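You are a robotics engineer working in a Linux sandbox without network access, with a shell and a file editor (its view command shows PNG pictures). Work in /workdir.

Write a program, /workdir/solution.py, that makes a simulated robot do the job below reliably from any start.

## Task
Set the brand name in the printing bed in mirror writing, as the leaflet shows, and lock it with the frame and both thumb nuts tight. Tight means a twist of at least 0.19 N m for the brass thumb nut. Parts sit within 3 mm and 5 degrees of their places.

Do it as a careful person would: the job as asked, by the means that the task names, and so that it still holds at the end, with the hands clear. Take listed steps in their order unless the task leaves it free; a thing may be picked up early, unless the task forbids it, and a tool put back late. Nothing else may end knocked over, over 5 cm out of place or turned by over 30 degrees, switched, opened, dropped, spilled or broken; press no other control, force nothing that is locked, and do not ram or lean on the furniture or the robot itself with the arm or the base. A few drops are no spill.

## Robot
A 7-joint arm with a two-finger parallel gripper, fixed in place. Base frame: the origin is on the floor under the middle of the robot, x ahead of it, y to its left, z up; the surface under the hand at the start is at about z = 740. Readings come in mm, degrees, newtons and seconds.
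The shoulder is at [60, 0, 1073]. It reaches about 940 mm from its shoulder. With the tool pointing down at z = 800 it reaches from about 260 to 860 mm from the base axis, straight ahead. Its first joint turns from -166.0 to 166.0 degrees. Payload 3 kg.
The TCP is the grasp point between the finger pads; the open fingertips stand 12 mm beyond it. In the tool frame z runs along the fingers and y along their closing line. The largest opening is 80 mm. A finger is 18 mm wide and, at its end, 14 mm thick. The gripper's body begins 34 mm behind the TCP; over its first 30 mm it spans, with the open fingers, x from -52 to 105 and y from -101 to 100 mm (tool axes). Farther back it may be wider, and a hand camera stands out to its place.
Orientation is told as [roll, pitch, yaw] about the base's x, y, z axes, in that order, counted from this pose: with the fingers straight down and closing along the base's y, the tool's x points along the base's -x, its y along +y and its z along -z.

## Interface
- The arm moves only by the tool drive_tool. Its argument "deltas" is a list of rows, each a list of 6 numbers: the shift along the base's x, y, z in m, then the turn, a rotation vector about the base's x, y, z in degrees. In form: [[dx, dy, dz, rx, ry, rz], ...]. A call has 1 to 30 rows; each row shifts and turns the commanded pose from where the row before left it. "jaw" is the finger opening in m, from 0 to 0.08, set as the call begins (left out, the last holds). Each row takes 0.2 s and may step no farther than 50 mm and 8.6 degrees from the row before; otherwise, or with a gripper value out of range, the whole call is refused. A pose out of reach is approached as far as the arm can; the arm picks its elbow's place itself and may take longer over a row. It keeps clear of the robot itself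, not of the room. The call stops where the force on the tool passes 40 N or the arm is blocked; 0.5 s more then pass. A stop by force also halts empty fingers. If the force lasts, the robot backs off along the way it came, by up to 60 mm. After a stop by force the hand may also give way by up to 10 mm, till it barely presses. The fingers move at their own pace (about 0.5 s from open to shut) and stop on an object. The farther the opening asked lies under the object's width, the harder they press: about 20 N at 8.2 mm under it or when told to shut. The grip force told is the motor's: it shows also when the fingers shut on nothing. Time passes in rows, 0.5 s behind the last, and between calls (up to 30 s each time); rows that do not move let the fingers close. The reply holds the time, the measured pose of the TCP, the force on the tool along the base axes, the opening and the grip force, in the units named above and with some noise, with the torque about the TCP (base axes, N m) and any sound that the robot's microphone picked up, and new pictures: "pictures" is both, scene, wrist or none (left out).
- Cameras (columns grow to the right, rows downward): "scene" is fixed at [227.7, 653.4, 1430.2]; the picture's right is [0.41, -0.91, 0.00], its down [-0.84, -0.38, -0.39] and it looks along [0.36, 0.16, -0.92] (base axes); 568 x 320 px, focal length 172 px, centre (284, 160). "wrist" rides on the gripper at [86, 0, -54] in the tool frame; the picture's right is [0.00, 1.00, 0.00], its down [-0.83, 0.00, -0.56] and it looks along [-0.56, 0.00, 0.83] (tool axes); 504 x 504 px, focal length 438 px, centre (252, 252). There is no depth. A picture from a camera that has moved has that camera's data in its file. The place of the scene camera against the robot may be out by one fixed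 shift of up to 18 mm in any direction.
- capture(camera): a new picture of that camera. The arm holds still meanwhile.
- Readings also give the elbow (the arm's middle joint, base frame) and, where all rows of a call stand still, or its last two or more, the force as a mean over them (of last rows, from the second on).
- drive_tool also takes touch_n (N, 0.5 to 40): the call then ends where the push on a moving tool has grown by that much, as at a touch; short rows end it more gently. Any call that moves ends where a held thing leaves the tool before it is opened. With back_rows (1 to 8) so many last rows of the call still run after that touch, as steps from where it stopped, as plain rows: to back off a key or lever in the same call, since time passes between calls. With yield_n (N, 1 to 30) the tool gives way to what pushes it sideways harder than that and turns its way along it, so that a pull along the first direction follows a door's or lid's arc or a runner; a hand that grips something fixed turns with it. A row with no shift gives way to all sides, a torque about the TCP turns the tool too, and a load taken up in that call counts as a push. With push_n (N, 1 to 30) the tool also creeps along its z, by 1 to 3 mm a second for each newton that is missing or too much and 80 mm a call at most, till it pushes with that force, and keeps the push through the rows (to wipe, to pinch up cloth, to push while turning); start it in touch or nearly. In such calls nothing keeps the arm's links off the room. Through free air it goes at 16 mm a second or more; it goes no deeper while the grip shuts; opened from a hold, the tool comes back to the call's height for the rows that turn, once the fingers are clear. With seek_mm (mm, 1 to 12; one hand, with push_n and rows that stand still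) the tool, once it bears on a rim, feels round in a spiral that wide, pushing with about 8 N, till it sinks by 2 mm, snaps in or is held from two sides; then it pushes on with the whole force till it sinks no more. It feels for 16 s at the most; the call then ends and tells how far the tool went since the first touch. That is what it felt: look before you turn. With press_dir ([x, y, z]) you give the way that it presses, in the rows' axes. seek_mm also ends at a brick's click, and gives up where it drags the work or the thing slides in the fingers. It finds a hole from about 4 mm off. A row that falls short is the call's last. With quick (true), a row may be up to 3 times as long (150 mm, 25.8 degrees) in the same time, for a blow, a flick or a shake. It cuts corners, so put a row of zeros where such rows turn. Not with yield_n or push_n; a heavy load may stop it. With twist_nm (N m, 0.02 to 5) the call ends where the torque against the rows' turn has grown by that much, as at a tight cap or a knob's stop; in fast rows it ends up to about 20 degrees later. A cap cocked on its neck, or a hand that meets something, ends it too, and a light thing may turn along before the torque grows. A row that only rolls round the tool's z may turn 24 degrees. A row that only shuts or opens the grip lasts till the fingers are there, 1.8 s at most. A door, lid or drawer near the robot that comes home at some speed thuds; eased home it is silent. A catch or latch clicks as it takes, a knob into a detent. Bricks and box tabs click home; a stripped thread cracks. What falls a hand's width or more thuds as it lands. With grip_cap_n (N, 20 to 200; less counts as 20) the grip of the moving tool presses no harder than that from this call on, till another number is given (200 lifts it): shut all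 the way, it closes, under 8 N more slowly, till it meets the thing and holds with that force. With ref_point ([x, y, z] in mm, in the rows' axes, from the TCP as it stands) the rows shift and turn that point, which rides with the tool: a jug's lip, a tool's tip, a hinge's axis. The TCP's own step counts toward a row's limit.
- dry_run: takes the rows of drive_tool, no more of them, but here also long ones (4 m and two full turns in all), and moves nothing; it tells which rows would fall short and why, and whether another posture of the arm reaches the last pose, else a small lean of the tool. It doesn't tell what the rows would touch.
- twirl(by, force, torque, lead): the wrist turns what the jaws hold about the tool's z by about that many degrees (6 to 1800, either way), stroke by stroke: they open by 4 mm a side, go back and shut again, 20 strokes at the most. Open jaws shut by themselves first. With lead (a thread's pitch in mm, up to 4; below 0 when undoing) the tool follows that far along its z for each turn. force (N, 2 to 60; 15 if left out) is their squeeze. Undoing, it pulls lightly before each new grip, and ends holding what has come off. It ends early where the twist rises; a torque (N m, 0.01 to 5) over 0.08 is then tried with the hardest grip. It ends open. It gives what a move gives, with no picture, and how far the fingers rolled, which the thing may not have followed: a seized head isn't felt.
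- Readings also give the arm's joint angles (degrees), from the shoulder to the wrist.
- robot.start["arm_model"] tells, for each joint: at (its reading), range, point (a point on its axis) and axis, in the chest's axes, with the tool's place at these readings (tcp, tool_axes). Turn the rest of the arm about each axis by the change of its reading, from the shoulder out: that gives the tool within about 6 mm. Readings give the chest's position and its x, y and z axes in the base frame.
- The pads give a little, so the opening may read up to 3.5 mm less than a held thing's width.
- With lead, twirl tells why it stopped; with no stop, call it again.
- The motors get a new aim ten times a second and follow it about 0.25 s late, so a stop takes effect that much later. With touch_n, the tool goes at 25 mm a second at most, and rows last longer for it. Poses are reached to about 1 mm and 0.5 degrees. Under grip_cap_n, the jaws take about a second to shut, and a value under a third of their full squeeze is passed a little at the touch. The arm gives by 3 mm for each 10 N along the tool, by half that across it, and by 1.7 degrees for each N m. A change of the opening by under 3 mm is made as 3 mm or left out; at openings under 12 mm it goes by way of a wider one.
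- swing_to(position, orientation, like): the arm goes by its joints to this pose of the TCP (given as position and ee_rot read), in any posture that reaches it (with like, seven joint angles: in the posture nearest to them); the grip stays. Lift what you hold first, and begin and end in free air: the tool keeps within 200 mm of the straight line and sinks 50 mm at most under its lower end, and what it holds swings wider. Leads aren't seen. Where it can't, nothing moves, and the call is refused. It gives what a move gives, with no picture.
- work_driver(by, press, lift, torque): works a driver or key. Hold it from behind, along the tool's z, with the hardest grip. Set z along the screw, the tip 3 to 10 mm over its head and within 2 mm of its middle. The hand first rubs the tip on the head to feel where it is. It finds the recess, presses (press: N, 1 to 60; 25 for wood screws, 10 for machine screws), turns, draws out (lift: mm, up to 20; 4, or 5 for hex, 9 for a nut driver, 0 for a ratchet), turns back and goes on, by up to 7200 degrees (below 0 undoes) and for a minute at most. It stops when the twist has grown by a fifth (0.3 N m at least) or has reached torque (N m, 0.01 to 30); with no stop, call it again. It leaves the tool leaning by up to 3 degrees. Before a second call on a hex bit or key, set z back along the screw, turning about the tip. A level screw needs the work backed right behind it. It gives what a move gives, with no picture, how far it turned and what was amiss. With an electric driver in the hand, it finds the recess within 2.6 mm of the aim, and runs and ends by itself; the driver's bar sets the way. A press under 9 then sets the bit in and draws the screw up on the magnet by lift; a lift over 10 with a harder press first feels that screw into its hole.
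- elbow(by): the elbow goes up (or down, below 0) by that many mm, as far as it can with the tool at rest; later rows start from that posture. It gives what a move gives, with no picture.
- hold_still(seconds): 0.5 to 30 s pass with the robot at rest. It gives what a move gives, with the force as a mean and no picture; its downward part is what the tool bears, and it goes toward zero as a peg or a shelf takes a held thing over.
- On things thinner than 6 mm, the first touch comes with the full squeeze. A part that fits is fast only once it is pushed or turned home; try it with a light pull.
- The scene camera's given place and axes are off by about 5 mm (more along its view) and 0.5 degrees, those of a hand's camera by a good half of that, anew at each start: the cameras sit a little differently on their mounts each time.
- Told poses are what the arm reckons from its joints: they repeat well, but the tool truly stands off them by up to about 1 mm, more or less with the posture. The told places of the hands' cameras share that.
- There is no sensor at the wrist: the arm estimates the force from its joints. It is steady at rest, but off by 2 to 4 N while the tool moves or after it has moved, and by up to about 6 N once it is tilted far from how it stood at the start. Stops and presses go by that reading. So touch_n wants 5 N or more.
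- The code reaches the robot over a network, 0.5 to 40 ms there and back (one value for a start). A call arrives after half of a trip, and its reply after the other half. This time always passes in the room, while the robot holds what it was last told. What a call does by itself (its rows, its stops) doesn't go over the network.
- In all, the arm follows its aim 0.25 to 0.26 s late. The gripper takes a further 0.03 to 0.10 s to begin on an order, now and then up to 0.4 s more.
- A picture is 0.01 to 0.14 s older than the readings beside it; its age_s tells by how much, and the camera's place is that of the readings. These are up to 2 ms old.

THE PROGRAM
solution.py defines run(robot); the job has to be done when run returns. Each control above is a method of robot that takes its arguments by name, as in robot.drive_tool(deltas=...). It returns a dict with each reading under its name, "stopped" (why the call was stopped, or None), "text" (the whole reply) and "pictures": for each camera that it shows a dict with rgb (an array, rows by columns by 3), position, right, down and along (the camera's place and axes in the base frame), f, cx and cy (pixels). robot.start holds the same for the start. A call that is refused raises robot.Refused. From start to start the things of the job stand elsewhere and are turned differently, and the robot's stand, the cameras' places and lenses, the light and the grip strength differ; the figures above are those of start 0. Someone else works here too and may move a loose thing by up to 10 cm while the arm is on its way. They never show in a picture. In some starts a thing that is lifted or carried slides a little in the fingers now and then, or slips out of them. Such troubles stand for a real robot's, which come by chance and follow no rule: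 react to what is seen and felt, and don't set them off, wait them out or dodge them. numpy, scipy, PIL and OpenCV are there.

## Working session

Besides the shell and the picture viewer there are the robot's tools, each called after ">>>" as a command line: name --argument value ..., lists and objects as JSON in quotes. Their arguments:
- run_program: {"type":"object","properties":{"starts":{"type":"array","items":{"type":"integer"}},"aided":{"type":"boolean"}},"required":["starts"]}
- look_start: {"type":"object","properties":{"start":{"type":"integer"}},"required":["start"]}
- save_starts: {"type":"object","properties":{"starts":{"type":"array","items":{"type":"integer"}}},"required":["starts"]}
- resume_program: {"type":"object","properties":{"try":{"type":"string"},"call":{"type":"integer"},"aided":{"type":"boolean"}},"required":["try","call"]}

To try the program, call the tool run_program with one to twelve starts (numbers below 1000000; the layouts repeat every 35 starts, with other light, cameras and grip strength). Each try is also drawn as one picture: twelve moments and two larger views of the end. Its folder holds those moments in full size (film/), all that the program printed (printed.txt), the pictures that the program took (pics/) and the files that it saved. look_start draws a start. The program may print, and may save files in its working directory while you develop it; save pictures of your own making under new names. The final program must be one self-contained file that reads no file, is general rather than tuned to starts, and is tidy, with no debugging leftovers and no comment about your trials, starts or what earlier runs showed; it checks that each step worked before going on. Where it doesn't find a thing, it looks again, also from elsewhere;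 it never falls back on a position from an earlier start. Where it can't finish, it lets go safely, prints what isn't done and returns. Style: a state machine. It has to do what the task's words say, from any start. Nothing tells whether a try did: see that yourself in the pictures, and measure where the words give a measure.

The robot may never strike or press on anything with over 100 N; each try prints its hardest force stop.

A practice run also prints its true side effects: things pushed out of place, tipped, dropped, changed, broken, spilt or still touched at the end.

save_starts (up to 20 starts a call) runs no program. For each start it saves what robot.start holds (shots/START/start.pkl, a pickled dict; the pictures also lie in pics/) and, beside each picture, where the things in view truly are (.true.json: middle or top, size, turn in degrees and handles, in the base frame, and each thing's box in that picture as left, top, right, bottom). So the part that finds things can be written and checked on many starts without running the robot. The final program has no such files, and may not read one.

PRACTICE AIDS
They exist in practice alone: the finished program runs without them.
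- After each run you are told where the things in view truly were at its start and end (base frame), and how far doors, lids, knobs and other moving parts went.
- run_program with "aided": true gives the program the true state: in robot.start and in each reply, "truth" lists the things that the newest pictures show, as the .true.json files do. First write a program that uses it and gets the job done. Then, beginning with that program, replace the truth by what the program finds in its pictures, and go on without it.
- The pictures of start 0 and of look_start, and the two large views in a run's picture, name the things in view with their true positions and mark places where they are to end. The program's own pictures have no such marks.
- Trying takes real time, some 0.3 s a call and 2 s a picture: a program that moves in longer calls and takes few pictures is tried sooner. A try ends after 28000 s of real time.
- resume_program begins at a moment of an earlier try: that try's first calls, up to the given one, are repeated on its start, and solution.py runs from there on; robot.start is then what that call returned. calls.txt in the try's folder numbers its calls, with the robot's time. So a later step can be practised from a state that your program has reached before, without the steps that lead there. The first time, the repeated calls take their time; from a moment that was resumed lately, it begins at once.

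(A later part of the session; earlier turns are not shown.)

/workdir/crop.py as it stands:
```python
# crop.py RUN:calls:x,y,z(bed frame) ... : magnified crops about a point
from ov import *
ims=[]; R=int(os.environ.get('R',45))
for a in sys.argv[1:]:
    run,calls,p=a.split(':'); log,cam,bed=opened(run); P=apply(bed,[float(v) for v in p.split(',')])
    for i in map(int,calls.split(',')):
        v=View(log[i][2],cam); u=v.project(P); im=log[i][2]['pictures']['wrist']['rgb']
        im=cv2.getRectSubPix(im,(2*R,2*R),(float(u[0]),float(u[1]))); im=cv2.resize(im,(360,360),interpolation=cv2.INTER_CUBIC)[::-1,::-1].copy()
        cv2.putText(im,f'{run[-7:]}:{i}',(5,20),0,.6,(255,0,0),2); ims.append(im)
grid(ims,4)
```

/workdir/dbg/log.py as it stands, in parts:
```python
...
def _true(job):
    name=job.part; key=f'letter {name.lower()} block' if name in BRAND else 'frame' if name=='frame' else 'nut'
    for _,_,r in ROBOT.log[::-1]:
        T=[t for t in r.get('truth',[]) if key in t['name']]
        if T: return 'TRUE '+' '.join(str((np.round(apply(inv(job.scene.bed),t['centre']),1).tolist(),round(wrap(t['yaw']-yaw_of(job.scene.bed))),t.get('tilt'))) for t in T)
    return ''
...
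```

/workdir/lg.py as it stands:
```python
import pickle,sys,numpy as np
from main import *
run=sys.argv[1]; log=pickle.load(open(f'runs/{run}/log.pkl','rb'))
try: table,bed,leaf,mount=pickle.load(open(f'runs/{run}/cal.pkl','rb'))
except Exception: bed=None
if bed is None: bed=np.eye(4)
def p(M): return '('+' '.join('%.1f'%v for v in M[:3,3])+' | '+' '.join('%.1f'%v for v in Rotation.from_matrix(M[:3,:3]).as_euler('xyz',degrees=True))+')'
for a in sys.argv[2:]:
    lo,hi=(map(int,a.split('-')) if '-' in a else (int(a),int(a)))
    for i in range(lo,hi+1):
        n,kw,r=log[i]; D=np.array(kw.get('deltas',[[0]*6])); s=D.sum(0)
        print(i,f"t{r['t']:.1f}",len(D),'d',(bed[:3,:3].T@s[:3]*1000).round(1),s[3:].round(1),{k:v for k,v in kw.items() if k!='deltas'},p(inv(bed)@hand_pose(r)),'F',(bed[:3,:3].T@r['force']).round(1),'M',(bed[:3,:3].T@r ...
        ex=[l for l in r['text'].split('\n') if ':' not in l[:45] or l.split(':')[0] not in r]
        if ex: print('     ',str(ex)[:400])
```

>>> run_program --starts '[18,20,21,23,24,28,29,31,25,3,7,0]' --aided true

```text
start 18: the program ran to its end; ended at 795 s after 249 calls; force stops 0; side effects: none; picture: runs/028_start18/film.png
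truly, at the start (base frame, mm): letter m block middle [152.0, 723.0, 756.0], turned 178.0 degrees; letter a block middle [267.0, 501.0, 756.0], turned -104.0 degrees; letter r block middle [355.0, 444.0, 756.0], turned -64.0 degrees; letter l block middle [597.0, 361.0, 756.0], turned -66.0 degrees; letter i block middle [384.0, 506.0, 756.0], turned -30.0 degrees; letter c block middle [304.0, 764.0, 756.0], turned -66.0 degrees; letter o block middle [506.0, 306.0, 756.0], turned -49.0 degrees; letter t block middle [244.0, 575.0, 756.0], turned -164.0 degrees; locking frame middle [629.0, 528.0, 756.0], turned -43.0 degrees; brass thumb nut middle [248.0, 693.0, 747.0], turned 133.0 degrees; brass thumb nut middle [509.0, 374.0, 747.0], turned -79.0 degrees; printing bed middle [430.0, 571.0, 759.0], turned -45.0 degrees; frame rest middle [538.0, 614.0, 747.0], turned -44.0 degrees
truly, at the end (base frame, mm): letter m block middle [483.0, 517.0, 768.0], turned -45.0 degrees; letter a block middle [464.0, 538.0, 768.0], turned -45.0 degrees; letter r block middle [438.0, 572.0, 767.0], turned 45.0 degrees; letter l block middle [597.0, 361.0, 756.0], turned -66.0 degrees; letter i block middle [384.0, 506.0, 756.0], turned -30.0 degrees; letter o block middle [506.0, 306.0, 756.0], turned -49.0 degrees; letter t block middle [244.0, 575.0, 756.0], turned -164.0 degrees; locking frame middle [629.0, 528.0, 756.0], turned -43.0 degrees; brass thumb nut middle [509.0, 374.0, 747.0], turned -79.0 degrees; printing bed middle [430.0, 571.0, 759.0], turned -45.0 degrees; frame rest middle [538.0, 614.0, 747.0], turned -44.0 degrees; leaflet middle [731.0, 725.0, 873.0], turned -55.0 degrees
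Not done: R, L, I, C, O, T, frame, first nut, second nut. Last trouble: the hand met something over the part 'R'.
real 876 cpu 65 calls 250

start 20: the program ran to its end; ended at 1382 s after 699 calls; force stops 0; side effects: none; picture: runs/028_start20/film.png
truly, at the start (base frame, mm): letter m block middle [85.0, 654.0, 756.0], turned 93.0 degrees; letter a block middle [-23.0, 620.0, 756.0], turned 73.0 degrees; letter r block middle [124.0, 454.0, 756.0], turned 170.0 degrees; letter l block middle [380.0, 298.0, 756.0], turned -5.0 degrees; letter i block middle [255.0, 285.0, 756.0], turned 1.0 degrees; letter c block middle [102.0, 793.0, 756.0], turned -93.0 degrees; letter o block middle [453.0, 347.0, 756.0], turned -63.0 degrees; letter t block middle [50.0, 499.0, 756.0], turned 135.0 degrees; locking frame middle [338.0, 516.0, 756.0], turned -46.0 degrees; brass thumb nut middle [175.0, 680.0, 747.0], turned -155.0 degrees; brass thumb nut middle [199.0, 394.0, 747.0], turned 30.0 degrees; frame rest middle [338.0, 516.0, 747.0], turned -46.0 degrees; printing bed middle [253.0, 465.0, 759.0], turned -45.0 degrees
truly, at the end (base frame, mm): letter m block middle [304.0, 411.0, 768.0], turned -45.0 degrees; letter a block middle [284.0, 431.0, 768.0], turned -45.0 degrees; letter r block middle [267.0, 448.0, 768.0], turned -45.0 degrees; letter l block middle [252.0, 463.0, 768.0], turned -45.0 degrees; letter i block middle [240.0, 475.0, 768.0], turned 135.0 degrees; letter c block middle [228.0, 487.0, 768.0], turned -45.0 degrees; letter o block middle [211.0, 504.0, 768.0], turned -45.0 degrees; letter t block middle [196.0, 520.0, 768.0], turned -45.0 degrees; locking frame middle [252.0, 463.0, 764.0], turned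 135.0 degrees; brass thumb nut middle [160.0, 557.0, 774.0], turned -111.0 degrees; brass thumb nut middle [343.0, 372.0, 774.0], turned 55.0 degrees; printing bed middle [251.0, 464.0, 759.0], turned -45.0 degrees; frame rest middle [338.0, 516.0, 747.0], turned -46.0 degrees; leaflet middle [409.0, 726.0, 873.0], turned -36.0 degrees
real 1884 cpu 62 calls 700

start 21: the program ran to its end; ended at 1461 s after 711 calls; force stops 0; side effects: none; picture: runs/028_start21/film.png
truly, at the start (base frame, mm): letter m block middle [201.0, 489.0, 756.0], turned -147.0 degrees; letter a block middle [186.0, 763.0, 756.0], turned -154.0 degrees; letter r block middle [580.0, 434.0, 756.0], turned -2.0 degrees; letter l block middle [349.0, 272.0, 756.0], turned -143.0 degrees; letter i block middle [431.0, 311.0, 756.0], turned -80.0 degrees; letter c block middle [162.0, 551.0, 756.0], turned -179.0 degrees; letter o block middle [266.0, 467.0, 756.0], turned -14.0 degrees; letter t block middle [307.0, 394.0, 756.0], turned 81.0 degrees; locking frame middle [448.0, 634.0, 756.0], turned -50.0 degrees; brass thumb nut middle [42.0, 592.0, 747.0], turned -89.0 degrees; brass thumb nut middle [531.0, 384.0, 747.0], turned 8.0 degrees; printing bed middle [324.0, 536.0, 759.0], turned -45.0 degrees; frame rest middle [448.0, 634.0, 747.0], turned -50.0 degrees
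truly, at the end (base frame, mm): letter m block middle [377.0, 481.0, 768.0], turned -45.0 degrees; letter a block middle [357.0, 501.0, 768.0], turned -45.0 degrees; letter r block middle [340.0, 518.0, 768.0], turned -45.0 degrees; letter l block middle [325.0, 534.0, 768.0], turned -45.0 degrees; letter i block middle [313.0, 545.0, 768.0], turned -45.0 degrees; letter c block middle [301.0, 558.0, 768.0], turned -45.0 degrees; letter o block middle [284.0, 575.0, 768.0], turned 134.0 degrees; letter t block middle [268.0, 591.0, 768.0], turned -46.0 degrees; locking frame middle [324.0, 536.0, 764.0], turned -45.0 degrees; brass thumb nut middle [232.0, 628.0, 774.0], turned 165.0 degrees; brass thumb nut middle [415.0, 443.0, 774.0], turned -18.0 degrees; printing bed middle [324.0, 535.0, 759.0], turned -45.0 degrees; frame rest middle [447.0, 633.0, 747.0], turned -50.0 degrees; leaflet middle [599.0, 739.0, 873.0], turned -49.0 degrees
real 1962 cpu 83 calls 712

start 23: the program ran to its end; ended at 1813 s after 721 calls; force stops 2, the hardest at 44 N; side effects: mold cone was pushed out of place; mold cone is still touched; picture: runs/028_start23/film.png
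truly, at the start (base frame, mm): letter m block middle [358.0, 571.0, 756.0], turned 177.0 degrees; letter a block middle [483.0, 453.0, 756.0], turned 105.0 degrees; letter r block middle [549.0, -94.0, 756.0], turned 123.0 degrees; letter l block middle [589.0, -24.0, 756.0], turned -49.0 degrees; letter i block middle [376.0, 30.0, 756.0], turned 94.0 degrees; letter c block middle [403.0, 205.0, 756.0], turned -71.0 degrees; letter o block middle [473.0, -77.0, 756.0], turned -101.0 degrees; letter t block middle [393.0, 280.0, 756.0], turned 44.0 degrees; locking frame middle [613.0, 263.0, 756.0], turned -95.0 degrees; brass thumb nut middle [375.0, 385.0, 747.0], turned 179.0 degrees; brass thumb nut middle [704.0, -71.0, 747.0], turned 42.0 degrees; printing bed middle [508.0, 200.0, 759.0], turned -90.0 degrees; frame rest middle [613.0, 263.0, 747.0], turned -95.0 degrees
truly, at the end (base frame, mm): letter m block middle [507.0, 124.0, 768.0], turned -91.0 degrees; letter a block middle [507.0, 152.0, 768.0], turned -90.0 degrees; letter r block middle [507.0, 177.0, 768.0], turned -91.0 degrees; letter l block middle [507.0, 198.0, 768.0], turned -91.0 degrees; letter i block middle [507.0, 215.0, 768.0], turned 89.0 degrees; letter c block middle [507.0, 232.0, 768.0], turned -91.0 degrees; letter o block middle [507.0, 255.0, 768.0], turned -91.0 degrees; letter t block middle [507.0, 278.0, 768.0], turned -91.0 degrees; locking frame middle [507.0, 200.0, 764.0], turned -90.0 degrees; brass thumb nut middle [491.0, 339.0, 780.0], turned 60.0 degrees; brass thumb nut middle [506.0, 70.0, 774.0], turned -51.0 degrees; pour cone middle [423.0, 638.0, 936.0], turned 178.0 degrees; corner post middle [518.0, 650.0, 775.0], turned -90.0 degrees; corner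 post middle [518.0, 730.0, 775.0], turned -90.0 degrees; doughnut pattern middle [418.0, 735.0, 749.0], turned 180.0 degrees; corner post middle [598.0, 730.0, 775.0], turned -90.0 degrees
truly, parts that move: light switch rocker turns from -7 (shut) to 7 (open) degrees: 7 at the start, 7 to 7 on the way, 7 at the end
Not done: second nut. Last trouble: the part 'second nut' wasn't gripped.
real 2355 cpu 158 calls 722

start 24: the program ran to its end; ended at 1286 s after 663 calls; force stops 0; side effects: none; picture: runs/028_start24/film.png
truly, at the start (base frame, mm): letter m block middle [525.0, 262.0, 756.0], turned -127.0 degrees; letter a block middle [569.0, 517.0, 756.0], turned -179.0 degrees; letter r block middle [505.0, -140.0, 756.0], turned -109.0 degrees; letter l block middle [499.0, 88.0, 756.0], turned 31.0 degrees; letter i block middle [661.0, -90.0, 756.0], turned -72.0 degrees; letter c block middle [566.0, 335.0, 756.0], turned 95.0 degrees; letter o block middle [526.0, 1.0, 756.0], turned 161.0 degrees; letter t block middle [494.0, 401.0, 756.0], turned -110.0 degrees; locking frame middle [736.0, 158.0, 756.0], turned -99.0 degrees; brass thumb nut middle [716.0, 396.0, 747.0], turned -131.0 degrees; brass thumb nut middle [569.0, -131.0, 747.0], turned 151.0 degrees; printing bed middle [608.0, 150.0, 759.0], turned -90.0 degrees
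truly, at the end (base frame, mm): letter m block middle [608.0, 74.0, 768.0], turned -90.0 degrees; letter a block middle [608.0, 102.0, 768.0], turned -90.0 degrees; letter r block middle [608.0, 127.0, 768.0], turned -90.0 degrees; letter l block middle [608.0, 148.0, 768.0], turned -90.0 degrees; letter i block middle [608.0, 165.0, 768.0], turned 90.0 degrees; letter c block middle [608.0, 182.0, 768.0], turned -90.0 degrees; letter o block middle [608.0, 206.0, 768.0], turned -90.0 degrees; letter t block middle [609.0, 228.0, 768.0], turned -90.0 degrees; locking frame middle [608.0, 151.0, 764.0], turned -90.0 degrees; brass thumb nut middle [608.0, 280.0, 774.0], turned -34.0 degrees; brass thumb nut middle [607.0, 20.0, 774.0], turned 145.0 degrees; printing bed middle [608.0, 150.0, 759.0], turned -90.0 degrees; frame rest middle [755.0, 161.0, 747.0], turned -90.0 degrees; leaflet middle [954.0, 239.0, 873.0], turned -88.0 degrees
truly, parts that move: light switch rocker turns from -7 (shut) to 7 (open) degrees: 7 at the start, 7 to 7 on the way, 7 at the end
real 1812 cpu 73 calls 664

start 28: the program ran to its end; ended at 1647 s after 803 calls; force stops 1, the hardest at 40 N; side effects: none; picture: runs/028_start28/film.png
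truly, at the start (base frame, mm): letter m block middle [116.0, 654.0, 756.0], turned -166.0 degrees; letter a block middle [277.0, 429.0, 756.0], turned 151.0 degrees; letter r block middle [577.0, 368.0, 756.0], turned -77.0 degrees; letter l block middle [527.0, 223.0, 756.0], turned -64.0 degrees; letter i block middle [353.0, 331.0, 756.0], turned -3.0 degrees; letter c block middle [196.0, 538.0, 756.0], turned 138.0 degrees; letter o block middle [707.0, 445.0, 756.0], turned 13.0 degrees; letter t block middle [296.0, 712.0, 756.0], turned -115.0 degrees; locking frame middle [501.0, 553.0, 756.0], turned 151.0 degrees; brass thumb nut middle [356.0, 734.0, 747.0], turned 58.0 degrees; brass thumb nut middle [415.0, 237.0, 747.0], turned -117.0 degrees; printing bed middle [359.0, 501.0, 759.0], turned -45.0 degrees; frame rest middle [481.0, 530.0, 747.0], turned -36.0 degrees; leaflet middle [592.0, 743.0, 873.0], turned -46.0 degrees
truly, at the end (base frame, mm): letter m block middle [412.0, 446.0, 768.0], turned -45.0 degrees; letter a block middle [392.0, 466.0, 768.0], turned -45.0 degrees; letter r block middle [375.0, 484.0, 768.0], turned -45.0 degrees; letter l block middle [360.0, 499.0, 768.0], turned -45.0 degrees; letter i block middle [348.0, 511.0, 768.0], turned 135.0 degrees; letter c block middle [335.0, 523.0, 768.0], turned -45.0 degrees; letter o block middle [319.0, 539.0, 768.0], turned 135.0 degrees; letter t block middle [303.0, 556.0, 768.0], turned -46.0 degrees; locking frame middle [358.0, 500.0, 764.0], turned -45.0 degrees; brass thumb nut middle [267.0, 593.0, 774.0], turned -179.0 degrees; brass thumb nut middle [450.0, 408.0, 774.0], turned 73.0 degrees; printing bed middle [358.0, 500.0, 759.0], turned -45.0 degrees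; frame rest middle [481.0, 531.0, 747.0], turned -37.0 degrees; leaflet middle [592.0, 743.0, 873.0], turned -46.0 degrees
real 2208 cpu 103 calls 804

start 29: the program ran to its end; ended at 1751 s after 694 calls; force stops 0; side effects: mold cone was pushed out of place; mold cone is still touched; picture: runs/028_start29/film.png
truly, at the start (base frame, mm): letter m block middle [294.0, 374.0, 756.0], turned -98.0 degrees; letter a block middle [210.0, 373.0, 756.0], turned -45.0 degrees; letter r block middle [396.0, 275.0, 756.0], turned 57.0 degrees; letter l block middle [283.0, 303.0, 756.0], turned -137.0 degrees; letter i block middle [453.0, 162.0, 756.0], turned -95.0 degrees; letter c block middle [166.0, 744.0, 756.0], turned -17.0 degrees; letter o block middle [557.0, 346.0, 756.0], turned 84.0 degrees; letter t block middle [86.0, 785.0, 756.0], turned 47.0 degrees; locking frame middle [416.0, 552.0, 756.0], turned -43.0 degrees; brass thumb nut middle [519.0, 194.0, 747.0], turned 151.0 degrees
truly, at the end (base frame, mm): letter m block middle [377.0, 411.0, 768.0], turned -45.0 degrees; letter a block middle [357.0, 431.0, 768.0], turned -45.0 degrees; letter r block middle [340.0, 448.0, 768.0], turned -45.0 degrees; letter l block middle [325.0, 463.0, 768.0], turned -45.0 degrees; letter i block middle [314.0, 475.0, 768.0], turned -45.0 degrees; letter c block middle [301.0, 488.0, 768.0], turned -45.0 degrees; letter o block middle [285.0, 504.0, 768.0], turned 135.0 degrees; letter t block middle [269.0, 520.0, 768.0], turned -45.0 degrees; locking frame middle [324.0, 464.0, 764.0], turned 135.0 degrees; brass thumb nut middle [118.0, 681.0, 753.0], turned -70.0 degrees; pour cone middle [-45.0, 712.0, 937.0],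 turned -132.0 degrees; corner post middle [13.0, 791.0, 775.0], turned -45.0 degrees; corner post middle [-44.0, 847.0, 775.0], turned -45.0 degrees; doughnut pattern middle [-118.0, 780.0, 749.0], turned -135.0 degrees; corner post middle [69.0, 847.0, 775.0], turned -45.0 degrees
Not done: second nut. Last trouble: the part 'second nut' wasn't gripped.
real 2279 cpu 158 calls 695

start 31: the program ran to its end; ended at 2315 s after 1023 calls; force stops 0; side effects: none; picture: runs/028_start31/film.png
truly, at the start (base frame, mm): letter m block middle [83.0, 755.0, 756.0], turned 10.0 degrees; letter a block middle [226.0, 652.0, 756.0], turned -72.0 degrees; letter r block middle [610.0, 448.0, 756.0], turned 41.0 degrees; letter l block middle [646.0, 393.0, 756.0], turned 150.0 degrees; letter i block middle [361.0, 354.0, 756.0], turned -43.0 degrees; letter c block middle [289.0, 493.0, 756.0], turned -20.0 degrees; letter o block middle [524.0, 349.0, 756.0], turned 159.0 degrees; letter t block middle [164.0, 750.0, 756.0], turned 139.0 degrees; locking frame middle [484.0, 651.0, 756.0], turned 131.0 degrees; brass thumb nut middle [692.0, 457.0, 747.0], turned -33.0 degrees; printing bed middle [394.0, 536.0, 759.0], turned -45.0 degrees
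truly, at the end (base frame, mm): letter m block middle [447.0, 482.0, 768.0], turned -45.0 degrees; letter a block middle [427.0, 502.0, 768.0], turned -45.0 degrees; letter r block middle [410.0, 519.0, 768.0], turned -45.0 degrees; letter l block middle [394.0, 534.0, 768.0], turned -45.0 degrees; letter i block middle [383.0, 546.0, 768.0], turned 135.0 degrees; letter c block middle [370.0, 558.0, 768.0], turned -45.0 degrees; letter o block middle [352.0, 575.0, 768.0], turned -45.0 degrees; letter t block middle [336.0, 591.0, 768.0], turned -45.0 degrees; locking frame middle [394.0, 535.0, 764.0], turned 135.0 degrees; brass thumb nut middle [301.0, 627.0, 774.0], turned -64.0 degrees; brass thumb nut middle [485.0, 443.0, 774.0], turned 53.0 degrees; printing bed middle [393.0, 535.0, 759.0], turned -45.0 degrees; frame rest middle [487.0, 636.0, 747.0], turned -36.0 degrees; leaflet middle [681.0, 749.0, 873.0], turned -46.0 degrees
truly, parts that move: light switch rocker turns from -7 (shut) to 7 (open) degrees: 7 at the start, 7 to 7 on the way, 7 at the end
real 2961 cpu 160 calls 1024

start 25: the program ran to its end; ended at 1273 s after 669 calls; force stops 0; side effects: none; picture: runs/028_start25/film.png
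truly, at the start (base frame, mm): letter m block middle [76.0, 621.0, 756.0], turned -94.0 degrees; letter a block middle [195.0, 697.0, 756.0], turned -128.0 degrees; letter r block middle [331.0, 147.0, 756.0], turned -17.0 degrees; letter l block middle [405.0, 212.0, 756.0], turned 17.0 degrees; letter i block middle [208.0, 248.0, 756.0], turned 74.0 degrees; letter c block middle [172.0, 316.0, 756.0], turned -134.0 degrees; letter o block middle [182.0, 416.0, 756.0], turned 73.0 degrees; letter t block middle [-27.0, 637.0, 756.0], turned 0.0 degrees; locking frame middle [500.0, 364.0, 752.0], turned 130.0 degrees; brass thumb nut middle [340.0, 251.0, 747.0], turned 46.0 degrees
truly, at the end (base frame, mm): letter m block middle [342.0, 376.0, 768.0], turned -45.0 degrees; letter a block middle [322.0, 396.0, 768.0], turned -45.0 degrees; letter r block middle [304.0, 413.0, 768.0], turned -45.0 degrees; letter l block middle [289.0, 429.0, 768.0], turned -45.0 degrees; letter i block middle [278.0, 440.0, 768.0], turned 135.0 degrees; letter c block middle [265.0, 453.0, 768.0], turned -45.0 degrees; letter o block middle [249.0, 469.0, 768.0], turned 135.0 degrees; letter t block middle [233.0, 486.0, 768.0], turned -46.0 degrees; locking frame middle [288.0, 430.0, 764.0], turned -46.0 degrees; brass thumb nut middle [197.0, 523.0, 774.0], turned -24.0 degrees; brass thumb nut middle [379.0, 337.0, 774.0], turned -166.0 degrees; printing bed middle [288.0, 430.0, 759.0], turned -46.0 degrees; frame rest middle [369.0, 512.0, 747.0], turned -45.0 degrees; leaflet middle [583.0, 597.0, 873.0], turned -59.0 degrees
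real 1789 cpu 51 calls 670

start 3: the program ran to its end; ended at 1329 s after 669 calls; force stops 0; side effects: none; picture: runs/028_start3/film.png
truly, at the start (base frame, mm): letter m block middle [178.0, 513.0, 756.0], turned -146.0 degrees; letter a block middle [100.0, 748.0, 756.0], turned 116.0 degrees; letter r block middle [465.0, 332.0, 756.0], turned -63.0 degrees; letter l block middle [312.0, 321.0, 756.0], turned 19.0 degrees; letter i block middle [482.0, 491.0, 756.0], turned -101.0 degrees; letter c block middle [295.0, 440.0, 756.0], turned 156.0 degrees; letter o block middle [361.0, 373.0, 756.0], turned -164.0 degrees; locking frame middle [339.0, 701.0, 754.0], turned 137.0 degrees; brass thumb nut middle [451.0, 454.0, 747.0], turned 143.0 degrees; printing bed middle [288.0, 571.0, 759.0], turned -45.0 degrees
truly, at the end (base frame, mm): letter m block middle [342.0, 517.0, 768.0], turned -45.0 degrees; letter a block middle [323.0, 537.0, 768.0], turned -45.0 degrees; letter r block middle [305.0, 554.0, 768.0], turned -45.0 degrees; letter l block middle [290.0, 570.0, 768.0], turned -45.0 degrees; letter i block middle [278.0, 581.0, 768.0], turned -45.0 degrees; letter c block middle [266.0, 594.0, 768.0], turned -45.0 degrees; letter o block middle [249.0, 610.0, 768.0], turned -46.0 degrees; letter t block middle [233.0, 627.0, 768.0], turned -46.0 degrees; locking frame middle [290.0, 571.0, 764.0], turned 135.0 degrees; brass thumb nut middle [197.0, 663.0, 774.0], turned -105.0 degrees; brass thumb nut middle [380.0, 478.0, 774.0], turned 121.0 degrees; printing bed middle [289.0, 571.0, 759.0], turned -45.0 degrees; frame rest middle [388.0, 671.0, 747.0], turned -45.0 degrees; leaflet middle [514.0, 786.0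, 873.0], turned -45.0 degrees
real 1938 cpu 54 calls 670

start 7: the program ran to its end; ended at 1312 s after 672 calls; force stops 2, the hardest at 48 N; side effects: none; picture: runs/028_start7/film.png
truly, at the start (base frame, mm): letter m block middle [512.0, 293.0, 756.0], turned 80.0 degrees; letter a block middle [468.0, 360.0, 756.0], turned -47.0 degrees; letter r block middle [381.0, 12.0, 756.0], turned -138.0 degrees; letter l block middle [434.0, -106.0, 756.0], turned 18.0 degrees; letter i block middle [340.0, -93.0, 756.0], turned 147.0 degrees; letter c block middle [431.0, 437.0, 756.0], turned -138.0 degrees; letter o block middle [528.0, -96.0, 756.0], turned -27.0 degrees; letter t block middle [640.0, 218.0, 756.0], turned -170.0 degrees; locking frame middle [613.0, -71.0, 756.0], turned -93.0 degrees; brass thumb nut middle [596.0, 470.0, 747.0], turned 172.0 degrees; brass thumb nut middle [427.0, 164.0, 747.0], turned 39.0 degrees; printing bed middle [508.0, 100.0, 759.0], turned -90.0 degrees; frame rest middle [610.0, 53.0, 747.0], turned -92.0 degrees; leaflet middle [836.0, 50.0, 873.0], turned -97.0 degrees; corner post middle [518.0, 550.0, 775.0], turned -90.0 degrees; pour cone middle [418.0, 540.0, 758.0], turned 180.0 degrees
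truly, at the end (base frame, mm): letter m block middle [507.0, 23.0, 768.0], turned -90.0 degrees; letter a block middle [507.0, 51.0, 768.0], turned -90.0 degrees; letter r block middle [507.0, 76.0, 768.0], turned -90.0 degrees; letter l block middle [507.0, 97.0, 768.0], turned -90.0 degrees; letter i block middle [507.0, 114.0, 768.0], turned -90.0 degrees; letter c block middle [507.0, 131.0, 768.0], turned -90.0 degrees; letter o block middle [507.0, 155.0, 768.0], turned 89.0 degrees; letter t block middle [507.0, 178.0, 768.0], turned -90.0 degrees; locking frame middle [507.0, 99.0, 764.0], turned -90.0 degrees; brass thumb nut middle [508.0, 229.0, 774.0], turned -101.0 degrees; brass thumb nut middle [507.0, -31.0, 774.0], turned -157.0 degrees; printing bed middle [507.0, 99.0, 759.0], turned -90.0 degrees; frame rest middle [620.0, 53.0, 747.0], turned -89.0 degrees; leaflet middle [836.0, 50.0, 873.0], turned -97.0 degrees
truly, parts that move: light switch rocker turns from -7 (shut) to 7 (open) degrees: 7 at the start, 7 to 7 on the way, 7 at the end
real 1869 cpu 74 calls 673

start 0: the program ran to its end; ended at 1502 s after 752 calls; force stops 0; side effects: none; picture: runs/028_start0/film.png
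truly, at the start (base frame, mm): letter m block middle [156.0, 732.0, 756.0], turned 19.0 degrees; letter a block middle [228.0, 483.0, 756.0], turned -6.0 degrees; letter r block middle [571.0, 411.0, 756.0], turned 25.0 degrees; letter l block middle [441.0, 312.0, 756.0], turned -161.0 degrees; letter i block middle [361.0, 310.0, 756.0], turned 163.0 degrees; letter c block middle [104.0, 632.0, 756.0], turned -132.0 degrees; letter o block middle [323.0, 387.0, 756.0], turned 13.0 degrees; letter t block middle [107.0, 784.0, 756.0], turned -106.0 degrees; locking frame middle [255.0, 777.0, 742.0], turned -47.0 degrees; brass thumb nut middle [227.0, 660.0, 747.0], turned 20.0 degrees; brass thumb nut middle [561.0, 346.0, 747.0], turned -141.0 degrees; printing bed middle [359.0, 501.0, 759.0], turned -45.0 degrees; frame rest middle [440.0, 582.0, 747.0], turned -45.0 degrees
truly, at the end (base frame, mm): letter m block middle [412.0, 446.0, 768.0], turned -45.0 degrees; letter a block middle [392.0, 466.0, 768.0], turned -45.0 degrees; letter r block middle [375.0, 484.0, 768.0], turned -45.0 degrees; letter l block middle [360.0, 499.0, 768.0], turned -45.0 degrees; letter i block middle [348.0, 511.0, 768.0], turned -45.0 degrees; letter c block middle [336.0, 523.0, 768.0], turned -45.0 degrees; letter o block middle [320.0, 540.0, 768.0], turned -45.0 degrees; letter t block middle [303.0, 556.0, 768.0], turned -46.0 degrees; locking frame middle [359.0, 499.0, 764.0], turned -45.0 degrees; brass thumb nut middle [267.0, 592.0, 774.0], turned -57.0 degrees; brass thumb nut middle [450.0, 408.0, 774.0], turned 114.0 degrees; printing bed middle [359.0, 500.0, 759.0], turned -45.0 degrees; frame rest middle [446.0, 586.0, 747.0], turned -48.0 degrees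; leaflet middle [644.0, 685.0, 873.0], turned -39.0 degrees
real 2177 cpu 91 calls 753
```

```bash
cd /workdir && rm -rf src_v5 && cp -r src src_v5 && sed -n '/DROPPED R/,$p' runs/028_start18/say.txt | cut -c1-230 | head -50; echo; for s in 23 29; do echo == $s; sed -n '/DROPPED second/,$p' runs/028_start$s/say.txt | cut -c1-260 | head -50; done
```

```text
[118]   DROPPED R at (21.9 -20.5 55.3 | 0.1 0.2 -2.9)
[118]   !! Setback dropped on purpose
[118] RECOVER R t=306
[121] SEARCH R t=310
[125]     silhouette 4 like 1.01 tilt 76
[125]     at (6.2 -10.2 23.9 | 3.8 75.7 93.8) grasp (-10.4 0.0 27.0 | 0.0 60.0 180.0) (36.0, 48.0, 0, False) cost 88 TRUE ([5.9, 6.2, 26.2], 90, 74)
[125] PICK R t=329
[129]     stop: touch [445.1, 579.5, 795.7] [-1.4, 1.2, 2.4] 47.5 
[129]   !! Setback the hand met something over the part 'R'
[129] RECOVER R t=346
[132] SEARCH R t=350
[136]     silhouette 4 like 1.00 tilt 77
[136]     at (6.2 -10.3 23.5 | -7.5 77.2 82.6) grasp (-2.8 0.0 26.1 | 0.0 67.5 180.0) (36.0, 48.0, 0, False) cost 92 TRUE ([5.9, 6.2, 26.2], 90, 74)
[136] PICK R t=372
[140]     stop: touch [446.3, 581.4, 795.2] [-0.9, 1.0, 1.6] 48.0 
[140]   !! Setback the hand met something over the part 'R'
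[140] RECOVER R t=388
[143] SEARCH R t=392
[147]     silhouette 4 like 1.00 tilt 77
[147]     at (6.0 -10.3 23.9 | 10.9 76.9 101.2) grasp (-14.7 0.0 29.5 | 0.0 60.0 180.0) (36.0, 48.0, 0, False) cost 93 TRUE ([5.9, 6.2, 26.2], 90, 74)
[147] PICK R t=414
[151]     stop: touch [446.6, 579.8, 796.6] [-2.8, 1.1, 1.7] 47.8 
[151]   !! Setback the hand met something over the part 'R'
[151] RECOVER R t=430
[154] SEARCH R t=435
[158]     silhouette 4 like 1.00 tilt 77
[158]     at (6.9 -10.2 24.1 | -3.5 76.5 86.9) grasp (-2.9 0.0 25.8 | 0.0 75.0 180.0) (36.0, 48.0, 0, False) cost 98 TRUE ([5.9, 6.2, 26.2], 90, 74)
[158] PICK R t=456
[162]     stop: touch [444.3, 579.0, 796.2] [-2.1, 0.2, 1.4] 47.8 
[162]   !! Setback the hand met something over the part 'R'
[162] RECOVER R t=472
[165] SEARCH R t=476
[169]     silhouette 4 like 1.00 tilt 77
[169]     at (6.6 -10.3 23.8 | -13.6 76.4 77.9) grasp (-11.6 0.0 24.1 | 0.0 75.0 180.0) (36.0, 48.0, 0, False) cost 100 TRUE ([5.9, 6.2, 26.2], 90, 74)
[169] PICK R t=498
[173]     stop: touch [440.6, 576.1, 794.2] [-1.3, -0.6, 1.5] 47.8 
[173]   !! Setback the hand met something over the part 'R'
[173] RECOVER R t=514
[176] SEARCH R t=518
[180]     silhouette 4 like 1.01 tilt 77
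[180]     at (6.5 -10.3 23.4 | -8.0 76.8 82.8) grasp (-2.4 0.0 26.8 | 0.0 -52.5 0.0) (36.0, 48.0, 0, False) cost 103 TRUE ([5.9, 6.2, 26.2], 90, 74)
[180] PICK R t=540
[180]   !! Setback there is no clear way for the hand
[180] RECOVER R t=540
[183] SEARCH R t=547
[187]     silhouette 4 like 1.01 tilt 75
[187]     at (6.3 -10.1 23.3 | -0.8 75.5 89.1) grasp (-5.6 0.0 29.3 | 0.0 -52.5 0.0) (36.0, 48.0, 0, False) cost 102 TRUE ([5.9, 6.2, 26.2], 90, 74)
[187] PICK R t=566
[187]   !! Setback there is no clear way for the hand
[187] RECOVER R t=566

== 23
[593]   DROPPED second nut at (-132.5 -4.3 54.5 | -0.1 0.0 -16.2)
[593]   !! Setback dropped on purpose
[593] RECOVER second nut t=1311
[596] INSPECT second nut t=1315
[598]     swing_to [439.2, 197.0, 999.4] [ 53. -14. -26. 144.  -4.  54.  31.] [ 25. -13.   1. 144.   4.  54.  25.] 
[599]     seated 2 second nut NO (-0.0 -0.1 6.0 | 0.0 0.0 -0.0) m0.24
[600]     seated 3 second nut NO (0.0 -0.1 6.0 | 0.0 0.0 -0.0) m0.21
[601]     seated 4 second nut NO (0.0 -0.0 6.4 | 0.0 0.0 -0.0) m0.24
[601] SEARCH second nut t=1336
[605]     silhouette 4 None
[605] SURVEY second nut t=1353
[616]     silhouette 11 like 0.94 tilt 38
[616]     loose ['second nut']
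[616] SEARCH second nut t=1416
[620]     silhouette 4 like 1.03 tilt 15
[620]     at (-436.3 -90.8 27.1 | 7.6 13.3 -129.1) grasp (-0.7 0.4 11.9 | -0.0 -15.0 -30.0) (25.0, 37.0, 0, False) cost 26 TRUE ([-138.8, -16.6, 38.6], 150, 90) ([130.1, 0.5, 32.6], 39, 0) ([-534.2, -92.7, 7.6], -90, 0)
[620] PICK second nut t=1442
[624]   !! Setback the part 'second nut' wasn't gripped
[624] RECOVER second nut t=1457
[627] SEARCH second nut t=1462
[631]     silhouette 4 like 1.03 tilt 14
[631]     at (-437.3 -90.7 28.3 | -10.6 9.4 153.6) grasp (-0.5 -0.5 11.9 | -0.0 -15.0 45.0) (25.0, 37.0, 0, False) cost 26 TRUE ([-138.8, -16.6, 38.6], 150, 90) ([130.1, 0.5, 32.6], 39, 0) ([-534.2, -92.7, 7.6], -90, 0)
[631] PICK second nut t=1480
[635]   !! Setback the part 'second nut' wasn't gripped
[635] RECOVER second nut t=1495
[638] SEARCH second nut t=1501
[642]     silhouette 4 like 1.00 tilt 172
[642]     at (-439.7 -92.0 45.7 | 178.9 7.6 -124.8) grasp (-4.1 1.1 3.4 | 180.0 37.5 -15.0) (25.0, 37.0, 0, False) cost 79 TRUE ([-138.8, -16.6, 38.6], 150, 90) ([130.1, 0.5, 32.6], 39, 0) ([-534.2, -92.7, 7.6], -90, 0)
[642] PICK second nut t=1519
[646]   !! Setback the part 'second nut' wasn't gripped
[646] RECOVER second nut t=1538
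[649] SEARCH second nut t=1544
[653]     silhouette 4 like 0.79 tilt 47
[653]     at (-439.0 -87.3 32.7 | -46.6 -3.9 -174.2) grasp (-0.0 -4.9 13.9 | 0.0 45.0 -90.0) (25.0, 37.0, 0, False) cost 27 TRUE ([-138.8, -16.6, 38.6], 150, 90) ([130.1, 0.5, 32.6], 39, 0) ([-534.2, -92.7, 7.6], -90, 0)
[653] PICK second nut t=1564
[657]   !! Setback the part 'second nut' wasn't gripped
[657] RECOVER second nut t=1589
[660] SEARCH second nut t=1594
[664]     silhouette 4 like 1.03 tilt 21
[664]     at (-436.8 -89.6 28.8 | -16.2 13.3 132.8) grasp (-1.9 -1.9 12.5 | 0.0 -22.5 45.0) (25.0, 37.0, 0, False) cost 26 TRUE ([-138.8, -16.6, 38.6], 150, 90) ([130.1, 0.5, 32.6], 39, 0) ([-534.2, -92.7, 7.6], -90, 0)
[664] PICK second nut t=1612
[668]   !! Setback the part 'second nut' wasn't gripped
[668] RECOVER second nut t=1626
[671] SEARCH second nut t=1632
[675]     silhouette 4 like 1.05 tilt 178
[675]     at (-440.2 -88.7 43.1 | -177.8 0.1 -29.7) grasp (3.7 -2.1 0.4 | 180.0 37.5 150.0) (25.0, 37.0, 0, False) cost 81 TRUE ([-138.8, -16.6, 38.6], 150, 90) ([130.1, 0.5, 32.6], 39, 0) ([-534.2, -92.7, 7.6], -90, 0)
[675] PICK second nut t=1650
[679]   !! Setback the part 'second nut' wasn't gripped
[679] RECOVER second nut t=1668
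[682] SEARCH second nut t=1673
== 29
[523]   DROPPED second nut at (-161.1 24.4 56.1 | 0.1 -0.2 65.3)
[523]   !! Setback dropped on purpose
[523] RECOVER second nut t=1141
[526] SEARCH second nut t=1145
[530]     at (-273.2 -11.6 14.1 | 180.0 0.0 45.4) grasp (-2.6 0.7 -0.5 | 180.0 22.5 -15.0) (25.0, 37.0, 0, False) cost 96 TRUE ([-273.0, -11.7, 6.8], -93, 180) ([130.7, 0.2, 33.8], -180, 0)
[530] PICK second nut t=1164
[535]     width 24.0 force 29.8 [1.2, 0.5, -0.6]
[535] SHIFT second nut t=1176
[537]     stop: touch [119.9, 677.8, 760.0] [-0.9, 3.6, -0.5] 24.0 
[540]     to (-293.3 5.3 12.1 | 90.0 75.0 -25.0) TRUE ([-297.8, 5.8, 12.8], -25, 90) ([130.7, 0.2, 33.8], -180, 0)
[540] INSPECT second nut t=1189
[542]     swing_to [276.3, 419.5, 990.1] [ 38.  -5.  24. 136.   4.  54.  15.] [ 52.  -4.  10. 136.   3.  54.  16.] 
[543] SEARCH second nut t=1198
[547]     silhouette 4 like 1.05 tilt 164
[547]     at (-434.5 -89.7 46.0 | 165.0 -4.0 -82.5) grasp (3.7 2.1 0.4 | 180.0 37.5 -150.0) (25.0, 37.0, 0, False) cost 79 TRUE ([-298.5, 5.5, 12.8], -25, 90) ([130.0, -0.2, 33.8], -180, 0)
[547] PICK second nut t=1216
[551]   !! Setback the part 'second nut' wasn't gripped
[551] RECOVER second nut t=1233
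[554] SEARCH second nut t=1238
[558]     silhouette 4 like 0.99 tilt 15
[558]     at (-437.3 -92.7 29.8 | -12.7 8.0 137.9) grasp (-1.3 -1.3 15.8 | -0.0 -15.0 45.0) (25.0, 37.0, 0, False) cost 27 TRUE ([-298.5, 5.5, 12.8], -25, 90) ([130.0, -0.2, 33.8], -180, 0) ([-534.8, -92.9, 8.8], -90, 0)
[558] PICK second nut t=1258
[562]   !! Setback the part 'second nut' wasn't gripped
[562] RECOVER second nut t=1274
[565] SEARCH second nut t=1279
[569]     silhouette 4 like 1.01 tilt 12
[569]     at (-437.2 -93.0 28.7 | -5.1 -10.4 30.4) grasp (0.7 -0.4 11.9 | 0.0 -15.0 150.0) (25.0, 37.0, 0, False) cost 27 TRUE ([-298.5, 5.5, 12.8], -25, 90) ([130.0, -0.2, 33.8], -180, 0) ([-534.8, -92.9, 8.8], -90, 0)
[569] PICK second nut t=1297
[573]   !! Setback the part 'second nut' wasn't gripped
[573] RECOVER second nut t=1313
[576] SEARCH second nut t=1318
[580]     silhouette 4 like 1.01 tilt 11
[580]     at (-436.7 -92.1 28.5 | -2.8 10.4 178.7) grasp (-0.9 -0.2 12.9 | 0.0 -7.5 15.0) (25.0, 37.0, 0, False) cost 27 TRUE ([-298.5, 5.5, 12.8], -25, 90) ([130.0, -0.2, 33.8], -180, 0) ([-534.8, -92.9, 8.8], -90, 0)
[580] PICK second nut t=1336
[584]   !! Setback the part 'second nut' wasn't gripped
[584] RECOVER second nut t=1352
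[587] SEARCH second nut t=1357
[591]     silhouette 4 like 1.01 tilt 12
[591]     at (-436.9 -92.5 28.5 | 0.2 11.7 179.8) grasp (-0.7 0.2 11.9 | 0.0 -15.0 -15.0) (25.0, 37.0, 0, False) cost 27 TRUE ([-298.5, 5.5, 12.8], -25, 90) ([130.0, -0.2, 33.8], -180, 0) ([-534.8, -92.9, 8.8], -90, 0)
[591] PICK second nut t=1376
[595]   !! Setback the part 'second nut' wasn't gripped
[595] RECOVER second nut t=1391
[598] SEARCH second nut t=1396
[602]     silhouette 4 like 0.95 tilt 14
[602]     at (-437.8 -92.2 26.7 | 10.4 -9.4 -56.9) grasp (0.7 0.4 11.9 | 0.0 -15.0 -150.0) (25.0, 37.0, 0, False) cost 27 TRUE ([-298.5, 5.5, 12.8], -25, 90) ([130.0, -0.2, 33.8], -180, 0) ([-534.8, -92.9, 8.8], -90, 0)
[602] PICK second nut t=1414
[606]   !! Setback the part 'second nut' wasn't gripped
[606] RECOVER second nut t=1429
[609] SEARCH second nut t=1435
[613]     silhouette 4 like 1.00 tilt 2
```

```bash
cd /workdir && sed -i "s/else 'nut'$/else 'thumb nut'/" t_sil3.py dbg/log.py && R=45 python3 t_kinds.py 028_start18:121 028_start23:601 028_start29:543 && cp v/a.png v/b.png && R=45 python3 crop.py 028_start23:617,618,619,620:-438,-90,25 && python3 -c "
import cv2,numpy as np
a=cv2.imread('v/a.png');b=cv2.imread('v/b.png');a=cv2.resize(a,(1600,400));cv2.imwrite('v/a.png',np.vstack([b,a]))"; python3 lg.py 028_start18 126-132 | cut -c1-220
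```

```text
126 t339.2 30 d [  23.3   68.3 -132.9] [ 11.9  -1.1 203.3] {'jaw': 0.048} (3.4 19.4 132.8 | -1.0 -11.9 -125.5) F [-1.4 -1.4  0.8] M [ 0.47 -0.14  0.  ] w 47.8  
127 t341.4 8 d [  4.2  12.2 -23.7] [-1.6  3.5 36.3] {'jaw': 0.048, 'pictures': 'wrist'} (7.1 30.9 109.6 | -1.1 -15.8 -89.5) F [-0.   0.4  0.3] M [ 0.11 -0.18 -0.07] w 47.8  
128 t342.1 1 d [ -0.   -2.  -10.4] [-0.  -0.1  0. ] {} (7.8 28.6 98.9 | -1.1 -15.9 -89.6) F [-1.1 -0.9  0.4] M [ 0.23 -0.25 -0.06] w 47.8  
129 t345.6 18 d [ -1.1 -15.7 -58. ] [ 0.  -0.1  0.1] {'touch_n': 7.0} (5.6 16.5 54.9 | -0.6 -15.7 -89.7) F [-1.8 -0.1  2.4] M [ 0.15 -0.11 -0.08] w 47.5 STOP 
130 t346.5 2 d [0. 0. 0.] [0. 0. 0.] {} (6.3 15.9 55.4 | -0.7 -15.6 -89.7) F [-3.  -0.   1.6] M [ 0.15 -0.12 -0.07] w 47.5  
131 t347.7 1 d [0. 0. 0.] [0. 0. 0.] {'jaw': 0.0595} (3.7 16.2 57.5 | -0.6 -15.6 -89.6) F [-7.1  1.3  2.9] M [ 0.02 -0.15 -0.1 ] w 58.3  
132 t350.4 11 d [ 0.3  9.1 32.5] [ 0. -0. -0.] {'touch_n': 15.0} (6.7 25.6 87.1 | -0.7 -15.6 -89.7) F [-1.8  0.3  0.5] M [ 0.12 -0.25 -0.06] w 59.5  
```

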